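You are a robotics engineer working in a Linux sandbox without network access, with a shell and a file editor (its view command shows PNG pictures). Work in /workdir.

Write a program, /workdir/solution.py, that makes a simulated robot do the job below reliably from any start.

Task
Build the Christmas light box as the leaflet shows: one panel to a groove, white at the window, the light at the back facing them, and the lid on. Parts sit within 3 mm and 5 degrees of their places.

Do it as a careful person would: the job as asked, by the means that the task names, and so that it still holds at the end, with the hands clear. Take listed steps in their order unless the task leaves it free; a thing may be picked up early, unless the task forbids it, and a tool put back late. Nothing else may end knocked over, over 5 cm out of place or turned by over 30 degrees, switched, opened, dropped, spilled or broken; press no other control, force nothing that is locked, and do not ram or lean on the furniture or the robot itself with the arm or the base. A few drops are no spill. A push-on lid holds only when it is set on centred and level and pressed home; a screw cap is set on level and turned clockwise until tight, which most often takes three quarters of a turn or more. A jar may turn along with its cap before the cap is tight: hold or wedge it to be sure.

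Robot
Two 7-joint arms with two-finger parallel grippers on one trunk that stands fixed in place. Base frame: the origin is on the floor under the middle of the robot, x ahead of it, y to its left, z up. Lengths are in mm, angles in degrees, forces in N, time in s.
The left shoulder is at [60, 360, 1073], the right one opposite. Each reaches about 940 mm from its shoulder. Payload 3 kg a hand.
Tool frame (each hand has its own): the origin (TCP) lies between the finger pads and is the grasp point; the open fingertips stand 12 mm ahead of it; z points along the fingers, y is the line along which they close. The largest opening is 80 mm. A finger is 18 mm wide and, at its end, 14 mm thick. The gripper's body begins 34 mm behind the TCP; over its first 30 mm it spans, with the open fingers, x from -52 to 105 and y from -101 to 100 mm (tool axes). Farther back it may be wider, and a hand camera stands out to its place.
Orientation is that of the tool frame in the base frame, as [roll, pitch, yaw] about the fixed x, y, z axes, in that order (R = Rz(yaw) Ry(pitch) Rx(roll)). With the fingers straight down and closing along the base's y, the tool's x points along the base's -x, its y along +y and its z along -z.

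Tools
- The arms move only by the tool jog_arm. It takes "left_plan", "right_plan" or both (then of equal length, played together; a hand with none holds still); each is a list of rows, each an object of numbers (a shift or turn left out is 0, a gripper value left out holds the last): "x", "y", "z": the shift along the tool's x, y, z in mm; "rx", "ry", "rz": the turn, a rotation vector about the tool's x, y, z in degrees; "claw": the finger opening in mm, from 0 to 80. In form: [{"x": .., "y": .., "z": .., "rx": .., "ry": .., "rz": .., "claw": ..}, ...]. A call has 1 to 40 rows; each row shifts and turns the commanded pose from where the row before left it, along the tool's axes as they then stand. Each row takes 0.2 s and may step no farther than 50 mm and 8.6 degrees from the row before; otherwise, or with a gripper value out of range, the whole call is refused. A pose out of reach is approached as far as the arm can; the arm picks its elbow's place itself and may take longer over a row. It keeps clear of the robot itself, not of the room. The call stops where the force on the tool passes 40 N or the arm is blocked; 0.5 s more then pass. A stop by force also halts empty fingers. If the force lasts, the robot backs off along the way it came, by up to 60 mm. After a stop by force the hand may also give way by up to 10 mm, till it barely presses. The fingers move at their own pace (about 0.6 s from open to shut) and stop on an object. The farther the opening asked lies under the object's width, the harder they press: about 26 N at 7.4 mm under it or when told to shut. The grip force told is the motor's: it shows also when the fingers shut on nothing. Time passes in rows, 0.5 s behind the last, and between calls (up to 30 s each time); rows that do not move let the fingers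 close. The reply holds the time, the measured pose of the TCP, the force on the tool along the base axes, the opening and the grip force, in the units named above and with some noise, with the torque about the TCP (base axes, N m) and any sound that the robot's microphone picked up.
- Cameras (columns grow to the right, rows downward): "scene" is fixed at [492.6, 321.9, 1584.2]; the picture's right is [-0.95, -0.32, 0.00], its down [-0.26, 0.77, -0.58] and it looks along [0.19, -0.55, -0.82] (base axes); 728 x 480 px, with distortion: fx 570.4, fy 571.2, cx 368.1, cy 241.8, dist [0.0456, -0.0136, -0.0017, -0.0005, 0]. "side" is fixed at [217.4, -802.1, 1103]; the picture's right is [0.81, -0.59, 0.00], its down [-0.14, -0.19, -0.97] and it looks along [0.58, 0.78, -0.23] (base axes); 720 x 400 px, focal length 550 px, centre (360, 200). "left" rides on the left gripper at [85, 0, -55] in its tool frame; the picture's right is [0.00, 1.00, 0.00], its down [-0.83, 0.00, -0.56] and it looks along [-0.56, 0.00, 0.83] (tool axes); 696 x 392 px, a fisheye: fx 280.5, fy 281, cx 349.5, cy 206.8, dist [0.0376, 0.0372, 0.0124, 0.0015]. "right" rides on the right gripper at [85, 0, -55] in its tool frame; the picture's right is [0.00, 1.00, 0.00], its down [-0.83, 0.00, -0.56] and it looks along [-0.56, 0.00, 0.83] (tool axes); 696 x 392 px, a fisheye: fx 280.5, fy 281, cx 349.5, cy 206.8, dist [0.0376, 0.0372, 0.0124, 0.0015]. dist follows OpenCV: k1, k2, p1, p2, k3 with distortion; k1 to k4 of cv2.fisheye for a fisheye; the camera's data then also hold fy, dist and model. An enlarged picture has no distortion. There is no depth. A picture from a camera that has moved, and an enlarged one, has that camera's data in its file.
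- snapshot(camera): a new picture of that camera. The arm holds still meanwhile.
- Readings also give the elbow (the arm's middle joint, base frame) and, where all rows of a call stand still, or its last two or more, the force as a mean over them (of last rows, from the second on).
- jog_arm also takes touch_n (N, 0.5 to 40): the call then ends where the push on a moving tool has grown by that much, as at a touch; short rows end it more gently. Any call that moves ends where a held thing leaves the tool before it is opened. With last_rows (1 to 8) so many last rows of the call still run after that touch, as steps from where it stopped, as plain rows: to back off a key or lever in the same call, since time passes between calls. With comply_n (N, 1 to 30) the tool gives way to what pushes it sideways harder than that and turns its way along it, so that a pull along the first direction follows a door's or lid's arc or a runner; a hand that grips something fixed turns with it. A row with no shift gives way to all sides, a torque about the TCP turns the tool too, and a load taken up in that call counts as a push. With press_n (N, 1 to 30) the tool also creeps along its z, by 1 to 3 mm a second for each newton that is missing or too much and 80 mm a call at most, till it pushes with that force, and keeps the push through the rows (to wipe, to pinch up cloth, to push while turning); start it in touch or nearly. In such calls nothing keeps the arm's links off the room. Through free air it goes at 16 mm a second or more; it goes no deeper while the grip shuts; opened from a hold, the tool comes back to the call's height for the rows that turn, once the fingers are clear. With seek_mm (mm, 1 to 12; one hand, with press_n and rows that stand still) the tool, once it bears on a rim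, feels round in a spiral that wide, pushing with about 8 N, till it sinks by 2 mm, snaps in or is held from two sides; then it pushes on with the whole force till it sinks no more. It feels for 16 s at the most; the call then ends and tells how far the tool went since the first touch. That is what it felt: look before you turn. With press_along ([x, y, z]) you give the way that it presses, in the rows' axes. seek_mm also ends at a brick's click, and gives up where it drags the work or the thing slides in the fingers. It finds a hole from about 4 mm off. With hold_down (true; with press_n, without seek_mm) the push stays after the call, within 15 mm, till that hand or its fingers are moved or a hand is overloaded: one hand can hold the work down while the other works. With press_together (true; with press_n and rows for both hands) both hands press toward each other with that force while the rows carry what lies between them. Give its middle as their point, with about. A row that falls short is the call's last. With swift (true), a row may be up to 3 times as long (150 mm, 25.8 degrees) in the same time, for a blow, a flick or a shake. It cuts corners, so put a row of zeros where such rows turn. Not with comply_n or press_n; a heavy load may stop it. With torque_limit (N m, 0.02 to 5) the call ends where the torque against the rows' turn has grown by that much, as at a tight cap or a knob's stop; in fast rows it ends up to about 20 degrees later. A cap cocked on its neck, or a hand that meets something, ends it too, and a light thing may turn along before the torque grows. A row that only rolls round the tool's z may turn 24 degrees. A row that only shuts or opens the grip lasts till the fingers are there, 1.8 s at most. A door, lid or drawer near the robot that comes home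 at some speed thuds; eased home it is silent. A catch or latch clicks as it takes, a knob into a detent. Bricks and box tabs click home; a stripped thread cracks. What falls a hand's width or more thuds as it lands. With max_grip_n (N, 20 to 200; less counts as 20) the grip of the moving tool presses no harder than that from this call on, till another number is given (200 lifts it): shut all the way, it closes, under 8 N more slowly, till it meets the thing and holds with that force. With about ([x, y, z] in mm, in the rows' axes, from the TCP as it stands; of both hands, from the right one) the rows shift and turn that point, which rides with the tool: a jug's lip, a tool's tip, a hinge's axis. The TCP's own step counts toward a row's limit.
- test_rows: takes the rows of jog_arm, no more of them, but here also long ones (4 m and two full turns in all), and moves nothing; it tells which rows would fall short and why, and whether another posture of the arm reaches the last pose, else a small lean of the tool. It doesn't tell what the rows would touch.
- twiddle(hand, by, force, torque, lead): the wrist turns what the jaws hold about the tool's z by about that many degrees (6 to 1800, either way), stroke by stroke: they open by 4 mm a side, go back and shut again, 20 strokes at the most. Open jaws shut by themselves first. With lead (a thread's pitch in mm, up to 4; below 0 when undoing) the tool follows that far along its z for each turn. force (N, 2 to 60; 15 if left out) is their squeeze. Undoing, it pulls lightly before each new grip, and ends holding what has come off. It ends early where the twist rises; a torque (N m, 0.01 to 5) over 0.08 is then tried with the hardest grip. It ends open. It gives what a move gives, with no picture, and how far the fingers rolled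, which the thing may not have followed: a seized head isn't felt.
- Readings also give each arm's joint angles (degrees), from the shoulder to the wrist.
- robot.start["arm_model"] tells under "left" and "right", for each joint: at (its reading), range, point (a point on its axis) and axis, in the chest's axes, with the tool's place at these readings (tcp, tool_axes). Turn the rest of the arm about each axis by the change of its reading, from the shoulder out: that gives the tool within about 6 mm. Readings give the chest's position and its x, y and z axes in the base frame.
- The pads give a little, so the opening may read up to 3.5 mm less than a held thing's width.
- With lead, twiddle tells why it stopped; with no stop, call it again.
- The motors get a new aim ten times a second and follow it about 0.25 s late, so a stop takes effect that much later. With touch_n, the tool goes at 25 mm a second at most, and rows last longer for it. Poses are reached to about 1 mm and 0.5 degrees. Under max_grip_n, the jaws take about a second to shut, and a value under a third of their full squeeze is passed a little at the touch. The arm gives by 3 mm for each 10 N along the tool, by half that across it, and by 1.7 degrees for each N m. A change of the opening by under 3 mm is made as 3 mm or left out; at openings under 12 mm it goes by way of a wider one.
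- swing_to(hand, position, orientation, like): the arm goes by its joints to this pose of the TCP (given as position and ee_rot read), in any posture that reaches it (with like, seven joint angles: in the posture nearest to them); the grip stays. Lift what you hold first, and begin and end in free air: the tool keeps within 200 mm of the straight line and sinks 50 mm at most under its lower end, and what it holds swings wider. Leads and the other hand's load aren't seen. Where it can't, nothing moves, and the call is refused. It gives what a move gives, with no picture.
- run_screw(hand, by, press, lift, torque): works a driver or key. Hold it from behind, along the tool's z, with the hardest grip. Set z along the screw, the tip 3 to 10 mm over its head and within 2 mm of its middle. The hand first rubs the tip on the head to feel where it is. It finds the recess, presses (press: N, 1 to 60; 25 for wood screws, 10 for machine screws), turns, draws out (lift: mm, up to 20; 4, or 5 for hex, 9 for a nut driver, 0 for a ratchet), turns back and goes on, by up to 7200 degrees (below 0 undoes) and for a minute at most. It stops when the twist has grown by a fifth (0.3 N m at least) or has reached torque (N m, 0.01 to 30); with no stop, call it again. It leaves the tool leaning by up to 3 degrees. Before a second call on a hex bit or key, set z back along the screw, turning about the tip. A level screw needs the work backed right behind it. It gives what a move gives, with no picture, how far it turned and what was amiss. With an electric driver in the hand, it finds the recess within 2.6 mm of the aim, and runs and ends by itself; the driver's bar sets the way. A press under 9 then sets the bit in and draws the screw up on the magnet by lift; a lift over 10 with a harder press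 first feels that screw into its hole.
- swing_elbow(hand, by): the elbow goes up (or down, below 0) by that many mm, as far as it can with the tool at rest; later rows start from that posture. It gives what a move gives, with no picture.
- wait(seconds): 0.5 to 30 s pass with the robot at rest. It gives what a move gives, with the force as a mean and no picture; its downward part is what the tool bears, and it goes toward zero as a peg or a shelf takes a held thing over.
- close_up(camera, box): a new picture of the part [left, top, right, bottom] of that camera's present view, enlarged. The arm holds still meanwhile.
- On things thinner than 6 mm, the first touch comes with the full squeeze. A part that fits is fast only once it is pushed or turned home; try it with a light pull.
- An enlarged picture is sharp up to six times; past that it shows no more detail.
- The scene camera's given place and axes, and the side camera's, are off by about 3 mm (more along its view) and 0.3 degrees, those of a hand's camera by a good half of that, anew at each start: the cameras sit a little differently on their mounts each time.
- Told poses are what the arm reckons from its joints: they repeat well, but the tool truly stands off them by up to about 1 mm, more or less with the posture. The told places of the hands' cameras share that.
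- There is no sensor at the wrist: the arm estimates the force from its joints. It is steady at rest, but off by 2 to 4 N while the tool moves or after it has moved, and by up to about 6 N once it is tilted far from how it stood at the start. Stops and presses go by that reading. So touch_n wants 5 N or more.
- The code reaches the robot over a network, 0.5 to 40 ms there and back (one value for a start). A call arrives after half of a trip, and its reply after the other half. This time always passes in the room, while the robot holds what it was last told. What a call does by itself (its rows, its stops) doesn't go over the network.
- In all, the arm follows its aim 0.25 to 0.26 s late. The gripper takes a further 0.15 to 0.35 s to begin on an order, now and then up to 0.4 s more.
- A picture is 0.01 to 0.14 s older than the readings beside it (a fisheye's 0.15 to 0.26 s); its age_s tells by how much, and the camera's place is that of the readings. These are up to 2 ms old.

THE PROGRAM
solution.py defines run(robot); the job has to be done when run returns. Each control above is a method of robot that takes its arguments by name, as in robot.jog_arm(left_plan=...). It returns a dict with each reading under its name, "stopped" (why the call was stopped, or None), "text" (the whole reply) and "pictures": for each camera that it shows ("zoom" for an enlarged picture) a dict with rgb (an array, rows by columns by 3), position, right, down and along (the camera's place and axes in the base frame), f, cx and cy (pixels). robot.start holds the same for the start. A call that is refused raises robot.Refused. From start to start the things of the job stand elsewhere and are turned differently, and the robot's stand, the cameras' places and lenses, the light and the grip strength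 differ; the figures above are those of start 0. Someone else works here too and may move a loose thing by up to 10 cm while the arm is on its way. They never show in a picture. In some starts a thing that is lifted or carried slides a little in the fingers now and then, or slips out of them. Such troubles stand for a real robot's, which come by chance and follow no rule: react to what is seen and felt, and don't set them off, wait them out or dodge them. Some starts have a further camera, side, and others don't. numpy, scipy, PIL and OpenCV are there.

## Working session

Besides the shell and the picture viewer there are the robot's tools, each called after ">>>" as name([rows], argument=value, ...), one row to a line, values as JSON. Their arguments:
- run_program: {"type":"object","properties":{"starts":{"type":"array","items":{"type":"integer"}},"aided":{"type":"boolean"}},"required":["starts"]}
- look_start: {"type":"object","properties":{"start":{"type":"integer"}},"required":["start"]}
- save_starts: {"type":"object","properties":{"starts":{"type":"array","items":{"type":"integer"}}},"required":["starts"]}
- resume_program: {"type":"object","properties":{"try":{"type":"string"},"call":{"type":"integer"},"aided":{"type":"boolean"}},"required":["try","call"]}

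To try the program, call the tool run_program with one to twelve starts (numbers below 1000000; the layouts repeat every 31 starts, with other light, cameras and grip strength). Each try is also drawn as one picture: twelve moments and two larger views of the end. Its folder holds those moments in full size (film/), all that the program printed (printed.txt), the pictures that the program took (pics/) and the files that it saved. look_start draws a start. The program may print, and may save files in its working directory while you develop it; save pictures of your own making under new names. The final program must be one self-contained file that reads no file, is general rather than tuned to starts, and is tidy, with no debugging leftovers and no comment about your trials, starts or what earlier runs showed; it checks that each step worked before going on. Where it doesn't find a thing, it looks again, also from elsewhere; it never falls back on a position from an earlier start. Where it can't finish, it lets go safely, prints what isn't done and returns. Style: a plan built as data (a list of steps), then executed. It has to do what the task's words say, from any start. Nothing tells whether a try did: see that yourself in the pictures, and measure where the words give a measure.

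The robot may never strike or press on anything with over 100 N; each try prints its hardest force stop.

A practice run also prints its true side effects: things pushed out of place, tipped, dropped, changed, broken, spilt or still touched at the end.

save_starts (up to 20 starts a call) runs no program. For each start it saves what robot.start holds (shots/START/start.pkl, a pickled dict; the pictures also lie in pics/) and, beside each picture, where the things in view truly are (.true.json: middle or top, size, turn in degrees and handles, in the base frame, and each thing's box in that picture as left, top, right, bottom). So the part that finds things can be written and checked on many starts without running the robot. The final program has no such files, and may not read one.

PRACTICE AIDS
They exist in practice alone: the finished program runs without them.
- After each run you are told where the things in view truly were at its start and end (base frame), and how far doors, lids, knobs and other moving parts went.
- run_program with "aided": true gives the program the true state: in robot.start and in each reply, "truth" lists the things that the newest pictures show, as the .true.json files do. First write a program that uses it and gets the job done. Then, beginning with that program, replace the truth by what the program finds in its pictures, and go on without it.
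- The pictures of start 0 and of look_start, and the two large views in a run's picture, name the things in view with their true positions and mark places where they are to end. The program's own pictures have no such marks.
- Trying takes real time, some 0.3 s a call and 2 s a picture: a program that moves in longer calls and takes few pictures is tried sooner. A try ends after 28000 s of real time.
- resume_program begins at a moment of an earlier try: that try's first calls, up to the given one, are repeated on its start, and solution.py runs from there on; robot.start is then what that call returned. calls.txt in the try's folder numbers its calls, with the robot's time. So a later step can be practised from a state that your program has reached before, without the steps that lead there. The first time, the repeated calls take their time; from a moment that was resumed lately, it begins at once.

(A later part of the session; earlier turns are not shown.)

```bash
cd /workdir; ls -la . dev runs; cat dev/s1.py
```

```text
.:
total 84
drwxr-xr-x  8 agent agent  4096 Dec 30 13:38 .
drwxr-xr-x 22 root  root   4096 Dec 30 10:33 ..
drwxr-xr-x  2 agent agent  4096 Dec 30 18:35 dev
drwxr-xr-x  2 agent agent  4096 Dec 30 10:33 pics
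drwxr-xr-x 29 agent agent  4096 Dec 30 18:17 runs
drwxr-xr-x 24 agent agent  4096 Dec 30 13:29 shots
-rw-r--r--  1 agent agent 52349 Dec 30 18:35 solution.py
drwxr-xr-x  3 agent agent  4096 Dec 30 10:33 start0
drwxr-xr-x  2 agent agent  4096 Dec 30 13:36 w

dev:
total 236
drwxr-xr-x 2 agent agent  4096 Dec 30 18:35 .
drwxr-xr-x 8 agent agent  4096 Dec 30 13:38 ..
-rw-r--r-- 1 agent agent  1620 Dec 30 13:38 base.py
-rw-r--r-- 1 agent agent  1679 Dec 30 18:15 d2.py
-rw-r--r-- 1 agent agent   752 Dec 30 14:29 data.py
-rw-r--r-- 1 agent agent   950 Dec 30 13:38 e1.py
-rw-r--r-- 1 agent agent  1648 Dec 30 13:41 e2.py
-rw-r--r-- 1 agent agent  1582 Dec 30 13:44 e3.py
-rw-r--r-- 1 agent agent  7872 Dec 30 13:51 e4.py
-rw-r--r-- 1 agent agent  5403 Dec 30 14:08 e5.py
-rw-r--r-- 1 agent agent  4572 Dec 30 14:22 e6_body.py
-rw-r--r-- 1 agent agent 48096 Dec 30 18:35 full.py
-rw-r--r-- 1 agent agent  3189 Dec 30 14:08 head.py
-rw-r--r-- 1 agent agent   790 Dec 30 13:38 kin.py
-rw-r--r-- 1 agent agent   473 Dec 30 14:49 l1.py
-rw-r--r-- 1 agent agent   506 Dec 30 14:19 lay.py
-rw-r--r-- 1 agent agent   159 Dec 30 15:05 mk.sh
-rw-r--r-- 1 agent agent   565 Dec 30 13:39 mont.py
-rw-r--r-- 1 agent agent   577 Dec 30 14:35 ov.py
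-rw-r--r-- 1 agent agent 21439 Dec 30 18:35 s1.py
-rw-r--r-- 1 agent agent  8987 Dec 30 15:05 s2.py
-rw-r--r-- 1 agent agent 17670 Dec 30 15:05 s3.py
-rw-r--r-- 1 agent agent  1223 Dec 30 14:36 t1.py
-rw-r--r-- 1 agent agent   926 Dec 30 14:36 t2.py
-rw-r--r-- 1 agent agent  1154 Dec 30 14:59 t3.py
-rw-r--r-- 1 agent agent   532 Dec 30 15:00 t4.py
-rw-r--r-- 1 agent agent  1197 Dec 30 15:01 t5.py
-rw-r--r-- 1 agent agent   821 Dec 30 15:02 t6.py
-rw-r--r-- 1 agent agent  1339 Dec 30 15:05 t7.py
-rw-r--r-- 1 agent agent   357 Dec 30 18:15 t8.py
-rw-r--r-- 1 agent agent  1050 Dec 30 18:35 t9.py
-rw-r--r-- 1 agent agent  1434 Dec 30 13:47 vis.py
-rw-r--r-- 1 agent agent  4253 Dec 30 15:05 wrap.py

runs:
total 116
drwxr-xr-x 29 agent agent 4096 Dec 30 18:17 .
drwxr-xr-x  8 agent agent 4096 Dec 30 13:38 ..
drwxr-xr-x  4 agent agent 4096 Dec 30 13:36 003_start0
drwxr-xr-x  4 agent agent 4096 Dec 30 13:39 004_start1
drwxr-xr-x  4 agent agent 4096 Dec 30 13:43 005_start4
drwxr-xr-x  4 agent agent 4096 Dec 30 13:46 006_start1
drwxr-xr-x  4 agent agent 4096 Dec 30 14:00 007_start1
drwxr-xr-x  4 agent agent 4096 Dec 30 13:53 007_start17
drwxr-xr-x  4 agent agent 4096 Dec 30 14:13 008_start17
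drwxr-xr-x  4 agent agent 4096 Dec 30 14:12 008_start18
drwxr-xr-x  4 agent agent 4096 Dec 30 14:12 008_start20
drwxr-xr-x  4 agent agent 4096 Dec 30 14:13 008_start32
drwxr-xr-x  4 agent agent 4096 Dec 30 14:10 008_start48
drwxr-xr-x  4 agent agent 4096 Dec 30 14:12 008_start7
drwxr-xr-x  4 agent agent 4096 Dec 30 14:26 009_start0
drwxr-xr-x  4 agent agent 4096 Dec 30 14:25 009_start11
drwxr-xr-x  4 agent agent 4096 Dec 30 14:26 009_start12
drwxr-xr-x  4 agent agent 4096 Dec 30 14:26 009_start15
drwxr-xr-x  4 agent agent 4096 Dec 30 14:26 009_start16
drwxr-xr-x  4 agent agent 4096 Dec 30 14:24 009_start19
drwxr-xr-x  4 agent agent 4096 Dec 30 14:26 009_start2
drwxr-xr-x  4 agent agent 4096 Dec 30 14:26 009_start21
drwxr-xr-x  4 agent agent 4096 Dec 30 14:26 009_start3
drwxr-xr-x  4 agent agent 4096 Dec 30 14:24 009_start5
drwxr-xr-x  4 agent agent 4096 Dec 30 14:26 009_start7
drwxr-xr-x  4 agent agent 4096 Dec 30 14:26 009_start8
drwxr-xr-x  4 agent agent 4096 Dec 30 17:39 010_start31
drwxr-xr-x  4 agent agent 4096 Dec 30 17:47 010_start37
drwxr-xr-x  4 agent agent 4096 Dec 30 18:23 011_start37
"""Builds the Christmas light box: eight panels into their grooves, then the lid.

Lengths are in mm, angles in degrees. A flat pose is (x, y, yaw) on the table. In a thing's
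own frame x runs along its width and y towards its back.
"""
from collections import namedtuple
from copy import copy
from itertools import product

import cv2
import numpy as np
from scipy.optimize import linear_sum_assignment
from scipy.spatial.transform import Rotation

# ---------------------------------------------------------------------------- the kit

TABLE_Z = 740.0
RIM_Z = 838.0
HALF_INSIDE = 62.5
PANEL_WIDTH, PANEL_HEIGHT = 124.0, 92.0
PANEL_TOP = 839.0                       # of a panel in its stand
LID_ON_Z = 841.0                        # the lid's top when it sits on the case
SLOTS = (-99.0, -33.0, 33.0, 99.0)      # along a stand
WORK_AREA = (730, -170), (240, 390)     # middle and half size of the table's part that is searched

# A colour is (ln R/G, ln B/G), less that of the table.
WOOD, RED, PALE = (0.41, -0.15), (1.45, 0.28), (0.23, 0.11)

Panel = namedtuple("Panel", "name colour groove thickness chamfer", defaults=[2.0, 4.0])
PANELS = [                              # the leaflet's order, from the window to the back
    Panel("white snowman", PALE, -45.2),
    Panel("green fir", (-0.55, -0.33), -33.2),
    Panel("red cottage", (1.35, 0.20), -21.2),
    Panel("gold deer", (0.51, -0.95), -9.2),
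    Panel("teal forest", (-0.70, 0.09), 2.8),
    Panel("purple mountain", (0.35, 0.48), 14.8),
    Panel("blue sky", (-0.20, 0.65), 26.8),
    Panel("light", PALE, 43.4, 10.0, 1.0),
]


def rectangle(width, depth):
    """The four sides of a rectangle about the origin."""
    corners = np.array([(1, 1), (-1, 1), (-1, -1), (1, -1)]) * (width / 2, depth / 2)
    return np.stack([corners, np.roll(corners, -1, 0)], 1)


def rib_lines():
    """The edges of the ribs' tops, which tell the case's front from its back."""
    lines = []
    for side in (-1, 1):
        root, tip = side * HALF_INSIDE, side * (HALF_INSIDE - 6)
        for panel in PANELS[:7]:
            near, far = panel.groove + 3.85, panel.groove + 8.15
            lines += [[(root, near), (tip, near)], [(tip, near), (tip, far)], [(tip, far), (root, far)]]
    return np.array(lines)


Shape = namedtuple("Shape", "size top lines colour skirt", defaults=[0])
RIM = Shape((133, 112), RIM_Z, np.vstack([rectangle(133, 112), rectangle(125, 104)]), WOOD)
CASE = RIM._replace(lines=np.vstack([RIM.lines, rib_lines()]))
STAND = Shape((142, 240), 760.0, rectangle(142, 240), WOOD)
LID = Shape((141, 120), 754.0, rectangle(141, 120), RED, 14)

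# ---------------------------------------------------------------------------- geometry


def turn(vector):
    return Rotation.from_rotvec(np.asarray(vector, float), degrees=True).as_matrix()


def turn_between(first, second):
    """The rotation vector, in the first frame's axes, that leads to the second."""
    return Rotation.from_matrix(first.T @ second).as_rotvec(degrees=True)


def down(yaw, tilt=0.0):
    """Axes with z downward and x towards yaw; tilt lowers the +x side."""
    return turn([0, 0, yaw]) @ np.diag([1.0, -1.0, -1.0]) @ turn([0, -tilt, 0])


def yaw_of(axes):
    return np.degrees(np.arctan2(axes[1, 0], axes[0, 0]))


def wrap(angle, period=360.0):
    return (angle + period / 2) % period - period / 2


def on(pose, x, y, z):
    """Points of a thing's own frame in the base frame; everything broadcasts."""
    c, s = np.cos(np.radians(pose[2])), np.sin(np.radians(pose[2]))
    return np.stack(np.broadcast_arrays(pose[0] + c * x - s * y, pose[1] + s * x + c * y, z), -1)


def along_lines(lines, spacing):
    """Evenly spread points on these lines, each with its line's direction."""
    points, directions = [], []
    for start, end in lines:
        length = np.linalg.norm(end - start)
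        count = max(1, round(length / spacing))
        points.append(start + np.outer((np.arange(count) + 0.5) / count, end - start))
        directions.append(np.tile((end - start) / length, (count, 1)))
    return np.vstack(points), np.vstack(directions)


# ---------------------------------------------------------------------------- seeing


class View:
    """A picture from the hand's camera, with the hand as it stood."""

    def __init__(self, picture, position, axes, opening):
        self.image = cv2.GaussianBlur(np.asarray(picture["rgb"], np.float32), (0, 0), 0.7)
        self.origin = np.array(picture["position"], float)
        self.frame = np.array([picture[k] for k in ("right", "down", "along")], float)
        self.focal = np.array([picture["f"], picture.get("fy", picture["f"])])
        self.centre = np.array([picture["cx"], picture["cy"]])
        self.fisheye = picture["dist"] if picture.get("model") == "fisheye" else None
        self.position, self.axes, self.opening = position, axes, opening
        self.clear = np.zeros(self.image.shape[:2], np.uint8)
        self.clear[4:-4, 4:-4] = 1
        if self.fisheye is not None:
            self.clear &= cv2.circle(np.zeros_like(self.clear), self.centre.astype(int), 335, 1, -1)

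    def cover(self, outline):
        """Marks the part of the picture that a held thing hides."""
        polygon = [self.project(outline).round().astype(np.int32)]
        cv2.fillPoly(self.clear, polygon, 0)
        cv2.polylines(self.clear, polygon, True, 0, 9)

    def project(self, points):
        ray = (points - self.origin) @ self.frame.T
        if self.fisheye is None:
            scale = 1 / np.maximum(ray[..., 2], 1e-3)
        else:
            radius = np.hypot(ray[..., 0], ray[..., 1]) + 1e-9
            angle = np.arctan2(radius, ray[..., 2])
            scale = angle * np.polyval([*self.fisheye[::-1], 1], angle ** 2) / radius
        return ray[..., :2] * scale[..., None] * self.focal + self.centre

    def shows(self, points):
        """Whether the points lie in the picture and are not behind the gripper."""
        pixels = np.clip(self.project(points), 0, np.array(self.clear.shape[::-1]) - 1).astype(int)
        inside = self.clear[pixels[..., 1], pixels[..., 0]] > 0
        eye = (self.origin - self.position) @ self.axes
        ray = (points - self.origin) @ self.axes
        hit = eye + ray * ((10 - eye[0]) / np.minimum(ray[..., :1], -1e-6))    # on the fingers' flank
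        finger = (hit[..., 2] < 16) & (np.abs(hit[..., 1]) < self.opening / 2 + 20 + np.maximum(0, -hit[..., 2]))
        return inside & ~finger & (hit[..., 2] > -26)

    def read(self, pixels):
        flat = pixels.reshape(-1, pixels.shape[-2], 2).astype(np.float32)
        colours = cv2.remap(self.image, flat, None, cv2.INTER_LINEAR, borderMode=cv2.BORDER_REPLICATE)
        return colours.reshape(*pixels.shape[:-1], 3)

    def colours(self, points):
        return self.read(self.project(points))


def chroma(colours):
    logs = np.log(colours + 2)
    return logs[..., ::2] - logs[..., 1:2]


def likeness(colours, table, colour, spread=0.12):
    """From 0 to 1: how well these pixels match one of the kit's colours."""
    miss = np.linalg.norm(chroma(colours) - table - colour, axis=-1)
    return np.exp(-0.5 * (miss / (spread + 0.15 * np.linalg.norm(colour))) ** 2)


def kinds(colours, table):
    """How far each pixel belongs to each of the panels rather than to wood, table or the others."""
    known = np.array([panel.colour for panel in PANELS[:7]] + [WOOD, (0, 0)])
    miss = np.linalg.norm((chroma(colours) - table)[..., None, :] - known, axis=-1)
    weights = 1 / ((miss / (0.5 + np.linalg.norm(known, axis=1))) ** 4 + 1e-3)
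    return (weights / weights.sum(-1, keepdims=True))[..., [0, 1, 2, 3, 4, 5, 6, 0]]


def level_grid(centre, half, step, z):
    xs, ys = (centre[i] + step * np.arange(-round(half[i] / step), round(half[i] / step) + 1) for i in (0, 1))
    return np.stack(np.broadcast_arrays(xs[:, None], ys, z), -1)


def table_colour(views, centre, half):
    """The chroma of the green table top in this light."""
    grid = level_grid(centre, half, 5, TABLE_Z)
    seen = np.vstack([chroma(view.colours(grid))[view.shows(grid)] for view in views])
    return np.median(seen[(seen[:, 0] < -0.08) & (seen[:, 0] > -0.45) & (seen[:, 1] < 0.05)], 0)


def table_front(views, table):
    """The x of the table's front edge."""
    grid = level_grid((600, WORK_AREA[0][1]), (150, 300), 3, TABLE_Z)
    green = np.max([likeness(view.colours(grid), table, (0, 0), 0.08) * view.shows(grid) for view in views], 0)
    return grid[np.argmax(green.mean(1) > 0.3), 0, 0]


def search(views, shape, centre, half, yaws, step, table=None):
    """Scores every place within half of centre by how well the shape's top edges fit the views.

    With the table's colour given, the shape's own colour counts as well. Returns the
    best flat pose at each place, and its score.
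    """
    reach = round((np.hypot(*shape.size) / 2 + 14) / step)
    grid = level_grid(centre, np.array(half) + reach * step, step, shape.top)
    field, count = np.zeros((*grid.shape[:2], 3), np.float32), np.zeros(grid.shape[:2], np.float32)
    for view in views:
        colours, shown = view.colours(grid), view.shows(grid)
        dx, dy = np.gradient(np.sqrt(colours), axis=(0, 1))
        doubled = np.stack([(dx * dx - dy * dy).sum(-1), 2 * (dx * dy).sum(-1)], -1)   # twice the edge's angle
        strength = np.linalg.norm(doubled, axis=-1, keepdims=True) + 1e-9
        field[..., :2] += doubled / (strength + 0.3 * np.sqrt(strength * step)) * shown[..., None]
        if table is not None:
            field[..., 2] += likeness(colours, table, shape.colour) * shown
        count += shown
    field /= np.maximum(count, (len(views) + 1) / 2)[..., None]

    points, directions = along_lines(shape.lines, step / 2)
    within, beyond = (along_lines(rectangle(*np.add(shape.size, more)), step / 2)[0] for more in (-6, 16))
    scores = []
    for yaw in yaws:
        kernel = np.zeros((2 * reach + 1, 2 * reach + 1, 3), np.float32)
        normal = 2 * (np.arctan2(directions[:, 1], directions[:, 0]) + np.radians(yaw + 90))
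        for channel, spots, weight in ((0, points, np.cos(normal)), (1, points, np.sin(normal)),
                                       (2, within, 0.7), (2, beyond, -0.7)):
            cells = np.round(on((0, 0, yaw), *spots.T, 0) / step).astype(int) + reach
            np.add.at(kernel, (cells[:, 0], cells[:, 1], channel), weight / len(spots))
        scores.append(cv2.matchTemplate(field, kernel, cv2.TM_CCORR))
    poses = grid[reach:-reach, reach:-reach].copy()
    poses[..., 2] = np.asarray(yaws)[np.argmax(scores, 0)]
    return poses.reshape(-1, 3), np.max(scores, 0).ravel()


def nearest_edges(view, points, directions, reach):
    """For each point of an outline, the picture's strongest edge across it within reach pixels.

    Returns the pixels found, the outline's normals there and a weight from 0 to 1.
    """
    pixels = view.project(points)
    tangents = view.project(points + 0.1 * directions) - pixels
    tangents /= np.linalg.norm(tangents, axis=-1, keepdims=True) + 1e-12
    normals = tangents[:, ::-1] * (1, -1)
    offsets = np.arange(-reach - 1, reach + 1.1, 0.5)
    across = pixels[:, None] + offsets[:, None] * normals[:, None]
    profile = sum(view.read(across + shift * tangents[:, None]) for shift in (-1, 0, 1)) / 3
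    slope = np.linalg.norm(profile[:, 2:] - profile[:, :-2], axis=-1)
    before, peak, after = slope[:, :-2], slope[:, 1:-1], slope[:, 2:]
    merit = peak * (peak >= before) * (peak >= after) * np.exp(-(offsets[2:-2] / reach) ** 2)
    best = (np.arange(len(points)), merit.argmax(1))
    bend = np.maximum(2 * peak - before - after, 1e-6)[best]
    offset = offsets[2:-2][best[1]] + 0.25 * np.clip((after - before)[best] / bend, -1, 1)
    weight = np.clip((peak[best] - 2) / 4, 0, 1) * (merit[best] > 0)
    return pixels + offset[:, None] * normals, normals, weight


def adjust(misses, weight, values, guess, doubt):
    """Robust least squares: brings misses(values), in pixels, to zero near the guess."""
    for scale in (2.0, 1.0, 0.6, 0.6):
        miss = misses(values)
        slopes = np.stack([(misses(values + 1e-3 * unit) - miss) / 1e-3 for unit in np.diag(doubt)], 1)
        weighted = slopes.T * weight / (1 + (miss / scale) ** 2)
        values = values - doubt * np.linalg.solve(weighted @ slopes + np.eye(len(values)),
                                                  weighted @ miss + (values - guess) / doubt)
    return values


# A flat pose, the top's height, its rise in degrees along x and y, and the share of the edges that fit.
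Sighting = namedtuple("Sighting", "pose z slant share")


def fit_top(views, shape, pose, z, play=0.3, reaches=(4, 3, 2, 2), slant=(0, 0)):
    """Fits the shape's top edges to the views; the top may be off level by about play degrees.

    Where a view looks at a skirt from outside, the skirt's lower edge stands in for the upper.
    """
    spots, directions = along_lines(shape.lines, 2.0)
    outward = on((0, 0, pose[2] - 90), *directions.T, 0)
    drops = [shape.skirt * (((view.origin - on(pose, *spots.T, z)) * outward).sum(1) > 0) for view in views]
    guess, values = np.array([*pose, z, 0, 0], float), np.array([*pose, z, *slant], float)
    doubt = np.array([5, 5, 3, 4, play, play])

    def place(v):
        rise = np.radians(v[4:])
        return [on(v, *(spots + drop[:, None] * rise).T, v[3] + spots @ rise - drop) for drop in drops]

    for reach in reaches:
        lines = on((0, 0, values[2]), *directions.T, 0)
        found = [nearest_edges(view, points, lines, reach) for view, points in zip(views, place(values))]
        shown = np.concatenate([view.shows(points) for view, points in zip(views, place(values))])
        weight = np.concatenate([edges[2] for edges in found]) * shown

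        def misses(v):
            return np.concatenate([((view.project(points) - pixels) * normals).sum(1)
                                   for view, points, (pixels, normals, _) in zip(views, place(v), found)])

        values = adjust(misses, weight, values, guess, doubt)
    share = (weight * (np.abs(misses(values)) < 0.8)).sum() / max(shown.sum(), 0.3 * len(shown))
    return Sighting(values[:3], values[3], values[4:], share)


def track(views, shape, pose, half=10, swing=4):
    """Finds the shape near where it was last seen. The camera's mount is not exact, so three heights are tried."""
    sightings = []
    for z in shape.top + np.array([-3, 0, 3]):
        poses, scores = search(views, shape._replace(top=z), pose, (half, half),
                               pose[2] + np.arange(-swing, swing + 0.1), 0.7)
        sightings.append(fit_top(views, shape, poses[scores.argmax()], z))
    return max(sightings, key=lambda sighting: sighting.share)


def find(views, shape, table, count=1):
    """Up to count things of this shape anywhere in the work area, as flat poses."""
    poses, scores = search(views, shape, *WORK_AREA, np.arange(-180, 0, 2), 2, table)
    found = []
    while len(found) < count and scores.max() > 0.55:
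        pose = poses[scores.argmax()]
        found.append(fit_top(views, shape, pose, shape.top).pose)
        scores[np.linalg.norm(poses[:, :2] - pose[:2], axis=1) < min(shape.size)] = 0
    return found


def face_front(view, rim):
    """Turns a sighting of the rim so that its front is the window's side, as the ribs show; or None."""
    ribs = RIM._replace(top=rim.z, lines=rib_lines())
    poses = [rim.pose, rim.pose + (0, 0, 180)]
    scores = [search([view], ribs, pose, (0.5, 0.5), [pose[2]], 0.5)[1].max() for pose in poses]
    return rim._replace(pose=poses[np.argmax(scores)]) if np.ptp(scores) > 0.2 else None


def slot_contents(views, stand, slot, table):
    """For each panel, how much of its colour stands in this slot."""
    face = on(stand, np.arange(-60, 61, 3)[:, None], slot, np.arange(764, PANEL_TOP, 3)).reshape(-1, 3)
    normal = on((0, 0, stand[2]), 0, 1, 0)
    frontal = [view.shows(face) * ((face - view.origin) @ normal / ((face - view.origin) ** 2).sum(1)) ** 2
               for view in views]
    colours = np.vstack([view.colours(face) for view in views])
    return np.average(kinds(colours, table), 0, np.concatenate(frontal) + 1e-15)


def edge_brightness(views, stand, slot):
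    """The brightness of the darkest line along the top of what stands in this slot."""
    tops = on(stand, np.arange(-55, 56, 3), slot + np.arange(-6, 7)[:, None], PANEL_TOP)
    return min(np.median(np.concatenate([view.colours(top)[view.shows(top)] for view in views])) for top in tops)


def groove_filling(view, case, panel, table):
    """How much of the groove's length shows the panel's top edge, level with the rim."""
    strips = on(case.pose, np.arange(-54, 55, 2), panel.groove + np.arange(-3, 3.1, 0.5)[:, None], case.z - 1)
    return kinds(view.colours(strips), table)[..., PANELS.index(panel)].mean(1).max()


def box_outline(view, centre, axes, size):
    """The edges that bound a box in this view, as lines in the box's own frame."""
    corners = np.array([(x, y, z) for x in (-.5, .5) for y in (-.5, .5) for z in (-.5, .5)]) * size
    pixels = view.project(centre + corners @ axes.T).astype(np.float32)
    hull = corners[cv2.convexHull(pixels, returnPoints=False).ravel()]
    return np.stack([hull, np.roll(hull, -1, 0)], 1)


def strip_end(view, end, inner):
    """The first sharp change of colour on the way out from inner past the strip's end.

    Returns its pixel, the way's direction and whether there is one.
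    """
    tip, root = view.project(np.array([end, inner]))
    way = (tip - root) / np.linalg.norm(tip - root)
    path = tip + np.arange(-55, 35, 0.5)[:, None] * way
    profile = view.read(path + np.array([-1, 0, 1])[:, None, None] * way[::-1] * (1, -1)).mean(0)
    slope = profile[2:] - profile[:-2]
    sharp = np.linalg.norm(slope[5:-5] - (slope[:-10] + slope[10:]) / 2, axis=1)      # shading changes softly
    limit = max(4.5, 4.5 * np.median(sharp[:50]))
    first = np.argmax(sharp > limit)
    peak = first + sharp[first:first + 9].argmax()
    return path[peak + 6], way, sharp[peak] > limit


def fit_held_panel(view, panel, top, axes, start):
    """Fits the outline of the held panel, which the hand's camera sees edge-on as a strip.

    top and axes are the middle of its top edge and its axes as it was gripped; start is how far
    it has slid and turned since, as last seen. The strip's sides give its place across, and the
    strip's ends, the far top corner and the near foot, how it lies between the pads.
    Returns the slide and turn now, and the share of the sides that fits.
    """
    size = np.array([PANEL_WIDTH, panel.thickness, PANEL_HEIGHT])
    doubt = np.array([1, 2, 4, 1, 2, 1, 0.03, 0.3])      # shift, turn, thickness (share), blur (pixels)
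    ends = np.array([(-0.5, 0, -0.5), (0.5, 0, 0.5 - panel.chamfer / PANEL_HEIGHT)]) * size
    corner = np.array([0.5, 0, -0.5]) * size

    def pose(v):
        turned = axes @ turn(v[3:6])
        return top + axes @ v[:3] + turned[:, 2] * size[2] / 2, turned

    def place(v, spots):
        middle, turned = pose(v)
        return middle + spots * (1, 1 + v[6], 1) @ turned.T

    def sides(v):
        lines = box_outline(view, *pose(v), size)
        spots, directions = along_lines(lines[lines[:, 0, 1] == lines[:, 1, 1]], 0.25)
        rows = view.project(place(v, spots))[:, 1] // 2
        keep = (np.diff(rows, prepend=0) != 0) & (np.linalg.norm(spots[:, None] - ends, axis=2).min(1) > 12)
        return spots[keep], directions[keep]

    def contrast(v):
        pixels = view.project(place(v, sides(v)[0]))
        return np.minimum(np.linalg.norm(view.read(pixels + (1, 0)) - view.read(pixels - (1, 0)), axis=1), 25).mean()

    values = max((np.array([start[0], y, start[2] + z, lean, start[4], 0, 0, 0]) for y in np.arange(-3.6, 3.7, 0.2)
                  for z in (-3, 0, 3, 7) for lean in (-0.5, 0, 0.5)), key=contrast)
    values[2] = start[2]
    for reach in (5, 4, 3, 2, 2):
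        spots, directions = sides(values)
        pixels, normals, weight = nearest_edges(view, place(values, spots), directions @ pose(values)[1].T, reach)
        tips = [strip_end(view, *place(values, np.array([end, corner]))) for end in ends]

        def misses(v):
            beside = ((view.project(place(v, spots)) - pixels) * normals).sum(1)
            beyond = [(pixel - tip[0]) @ tip[1] for pixel, tip in zip(view.project(place(v, ends)), tips)]
            return np.append(beside + v[7] * np.sign(normals[:, 0] * spots[:, 1]), np.divide(beyond, 20))

        trust = [400 * (tip[2] and reach < 5) for tip in tips]
        values = adjust(misses, np.append(0.1 * weight, trust), values, np.zeros(8), doubt)
    view.cover(place(values, box_outline(view, *pose(values), size)[:, 0]))
    return values[:6], np.mean(weight * (np.abs(misses(values)[:len(spots)]) < 1))


def fit_held_lid(view, pose, z, table):
    """Fits the lid in the hand: first to the border of what is red, then to the picture's own edges."""
    red = copy(view)
    red.image = np.dstack([cv2.GaussianBlur(np.float32(100 * likeness(view.image, table, RED)), (0, 0), 1.5)] * 3)
    starts = [Sighting(pose, z, (0, 0), 0)] + [fit_top([red], LID, pose, z - sag, 2, (24, 16, 8, 4)) for sag in (0, 4, 8)]
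    return max((fit_top([view], LID, start.pose, start.z, 2, (3, 2, 2), start.slant) for start in starts),
               key=lambda sighting: sighting.share)
```

```bash
cd /workdir; cat dev/s2.py
```

```text
# ---------------------------------------------------------------------------- the arms

SHOULDER = np.array([60.0, -360.0, 1073.0])     # of the right arm, which does the work
TOUCH = 8                                       # N; a push that ends a careful move


class Setback(Exception):
    """A step did not work out. It is tried again after a fresh look at the table."""


def spare_reach(position, axes):
    """How much farther the right arm could still stretch in this pose."""
    wrist = position - 207 * axes[:, 2] - SHOULDER
    ahead = wrist @ axes[:, 2]
    return 719.4 - np.hypot(np.sqrt(wrist @ wrist - ahead ** 2) - 88, ahead)


def wrist_yaw(position, axes):
    """The hand's yaw, counted on from the middle of the gap in the last joint's range; and that middle."""
    gap = np.degrees(np.arctan2(*(position - SHOULDER)[1::-1])) + 45
    return gap + (yaw_of(axes) - gap) % 360, gap


def reaches(position, axes, spare):
    yaw, gap = wrist_yaw(position, axes)
    return spare_reach(position, axes) >= spare and abs(yaw - gap - 180) <= 158 - spare / 2


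def within_reach(position, axes, spare=10):
    """The pose, drawn towards the shoulder where the arm is too short for it."""
    back = (SHOULDER - position) * (1, 1, 0)
    return position + back / np.linalg.norm(back) * max(0, spare - spare_reach(position, axes)), axes


class Arm:
    def __init__(self, robot, side):
        self.robot, self.side = robot, side
        self.read(robot.start)

    def read(self, reply):
        self.position = np.array(reply[f"{self.side}_position"], float)
        self.axes = Rotation.from_euler("xyz", reply[f"{self.side}_ee_rot"], degrees=True).as_matrix()
        self.opening = reply[f"{self.side}_width"]

    def jog(self, rows, **options):
        """Plays the rows; returns why they were stopped, or None."""
        for first in range(0, len(rows), 40):
            reply = self.robot.jog_arm(**{f"{self.side}_plan": rows[first:first + 40]}, **options)
            self.read(reply)
            if reply["stopped"]:
                return reply["stopped"]
        return None

    def rows(self, way, step, swing):
        """Rows through these poses, of at most step mm and swing degrees each."""
        rows, position, axes = [], self.position, self.axes
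        for goal, goal_axes in way:
            shift, twist = goal - position, turn_between(axes, goal_axes)
            count = int(max(np.linalg.norm(shift) / step, np.linalg.norm(twist) / swing)) + 1
            for done in range(count):
                row = np.append(shift @ axes @ turn(twist * done / count), twist) / count
                rows.append(dict(zip(("x", "y", "z", "rx", "ry", "rz"), row.tolist())))
            position, axes = goal, goal_axes
        return rows

    def move(self, *way, step=40, swing=8, claw=None, **options):
        rows = self.rows(way, step, swing) + [{"x": 0}]
        if claw is not None:
            rows[0]["claw"] = claw
        stop = self.jog(rows, **options)
        if stop:
            raise Setback(stop)
        if np.linalg.norm(self.position - way[-1][0]) > 6:
            raise Setback("the hand did not get to its place")

    def feel(self, *way, step=4, swing=2, force=TOUCH):
        """Moves slowly until the hand meets something; tells whether it did."""
        return bool(self.jog(self.rows(way, step, swing), touch_n=force))

    def travel(self, position, axes, height, step=40, claw=None):
        """Rises to height, crosses over, turning the way round that the wrist allows, and comes down."""
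        ends = [(self.position, self.axes), (position, axes)]
        marks = np.array([[*place[:2], max(place[2], height), wrist_yaw(place, frame)[0],
                           *turn_between(down(yaw_of(frame)), frame)] for place, frame in ends])
        change = marks[1] - marks[0]
        count = int(max(np.linalg.norm(change[:3]) / (step - 2), np.linalg.norm(change[3:]) / 7.5)) + 1
        way = [(mark[:3], down(mark[3]) @ turn(mark[4:])) for mark in np.linspace(*marks, count + 1)]
        self.move(way[0], *(within_reach(*pose, 4) for pose in way[1:]), (position, axes), step=step, claw=claw)

    def rise(self, height, **options):
        self.move((np.append(self.position[:2], max(height, self.position[2])), self.axes), **options)

    def grip(self, opening):
        self.jog([{"claw": opening}])

    def look(self, box=None):
        """A picture from the hand's camera; with a box, that part of it enlarged."""
        if box is None:
            picture = self.robot.snapshot(camera=self.side)["pictures"][self.side]
        else:
            picture = self.robot.close_up(camera=self.side, box=box)["pictures"]["zoom"]
        return View(picture, self.position, self.axes, self.opening)


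# ---------------------------------------------------------------------------- poses of the hand

TILT = 10                   # of the hand on a panel: gains reach and shows the camera the panel's near edge
ROLL = 4.5                  # of a panel on its way in, so that one corner enters first
PANEL_GRIP_Z = 830.0
KNOB_GRIP_Z = 767.0
CLEAR_Z = 900.0             # the empty hand passes over everything at this height
CARRY_Z = 950.0             # and a held panel at this
RELEASE_Z = 854.0           # the fingertips stay just over the rim and the other panels
STRIP_BOX = [150, 0, 546, 392]      # the part of the picture with the held panel and the case

# A held thing's middle and axes in the hand's frame.
Hold = namedtuple("Hold", "centre axes")
PANEL_HOLD = Hold(turn([0, TILT, 0])[:, 2] * (PANEL_GRIP_Z - PANEL_TOP + PANEL_HEIGHT / 2), turn([0, TILT, 0]))

# Where the hand takes a thing: x, y, z and yaw in the thing's frame, the hand's tilt, the width between the fingers.
Grip = namedtuple("Grip", "x y z yaw tilt width")
CASE_GRIPS = [Grip(x, y, 832, yaw + flip, 0, width) for flip in (0, 180)
              for x, y, yaw, width in [(0, -54, 0, 4), (0, 54, 0, 4), (-61.5, -3, 90, 10), (61.5, -3, 90, 10)]]


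def panel_grip(panel, slot):
    return Grip(0, slot, PANEL_GRIP_Z, 0, TILT, panel.thickness)


def hand_on(pose, grip, above=0):
    return on(pose, grip.x, grip.y, grip.z + above), down(pose[2] + grip.yaw, grip.tilt)


def hand_holding(hold, centre, axes):
    """The hand's pose that gives the held thing this middle and these axes."""
    hand = axes @ hold.axes.T
    return centre - hand @ hold.centre, hand


def over_groove(case, rim, groove, hold, inset, height, roll):
    """The hand's pose with the panel's near bottom corner inset from the wall and at height over the rim."""
    axes = down(case[2], roll)
    corner = on(case, HALF_INSIDE - inset, groove, rim + height)
    return hand_holding(hold, corner - axes @ (PANEL_WIDTH / 2, 0, PANEL_HEIGHT / 2), axes)


def case_in_reach(case, panels, spare):
    """Whether these panels and the lid can be put in place with the case standing so."""
    poses = [over_groove(case, RIM_Z, panel.groove, PANEL_HOLD, 0, height, roll)
             for panel in panels[:1] + panels[-1:] for height, roll in ((14, ROLL), (-70, 0))]
    return all(reaches(*pose, spare) for pose in poses + [(on(case, 0, 0, CLEAR_Z), down(180))])


def panels_in_reach(stand, grips, spare):
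    return all(reaches(*hand_on(stand, grip, above), spare) for grip in grips for above in (0, CARRY_Z - grip.z))


def corners(pose, size):
    return on(pose, *rectangle(*size)[:, 0].T, 0)


def clearance(first, second):
    """How far apart two footprints, each a flat pose and a size, are at least."""
    gaps = []
    for (pose, size), other in ((first, second), (second, first)):
        spots = ((corners(*other) - (*pose[:2], 0)) @ down(pose[2]))[:, :2]
        gaps.append(np.maximum(spots.min(0), -spots.max(0)) - np.divide(size, 2))
    return np.max(gaps)


def plan_slide(thing, grips, others, turns, suits, front):
    """The shortest slide over the table to a pose that suits, as the poses on the way and a grip; or None.

    The thing keeps off the others, stays well behind the table's front edge and comes no
    nearer to the leaflet.
    """
    pose, size = thing.footprint
    back = corners(pose, size)[:, 0].max() + 4
    needed = [(other.footprint, min(5, clearance(thing.footprint, other.footprint) - 1)) for other in others]
    shifts = np.array(list(product(range(-160, 1, 5), range(-70, 71, 5), turns)))
    for shift in shifts[np.linalg.norm(shifts * (1, 1.3, 1.5), axis=1).argsort()]:
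        path = np.linspace(pose, pose + shift, 7)
        if path[-1, 0] < front + min(size) / 4 or not suits(path[-1]):
            continue
        if all(corners(place, size)[:, 0].max() <= back
               and all(clearance((place, size), other) >= gap for other, gap in needed) for place in path[::-1]):
            usable = [grip for grip in grips if all(reaches(*hand_on(place, grip), 8) for place in path)]
            if usable:
                return path, max(usable, key=lambda grip: spare_reach(*hand_on(pose, grip)))
    return None
```

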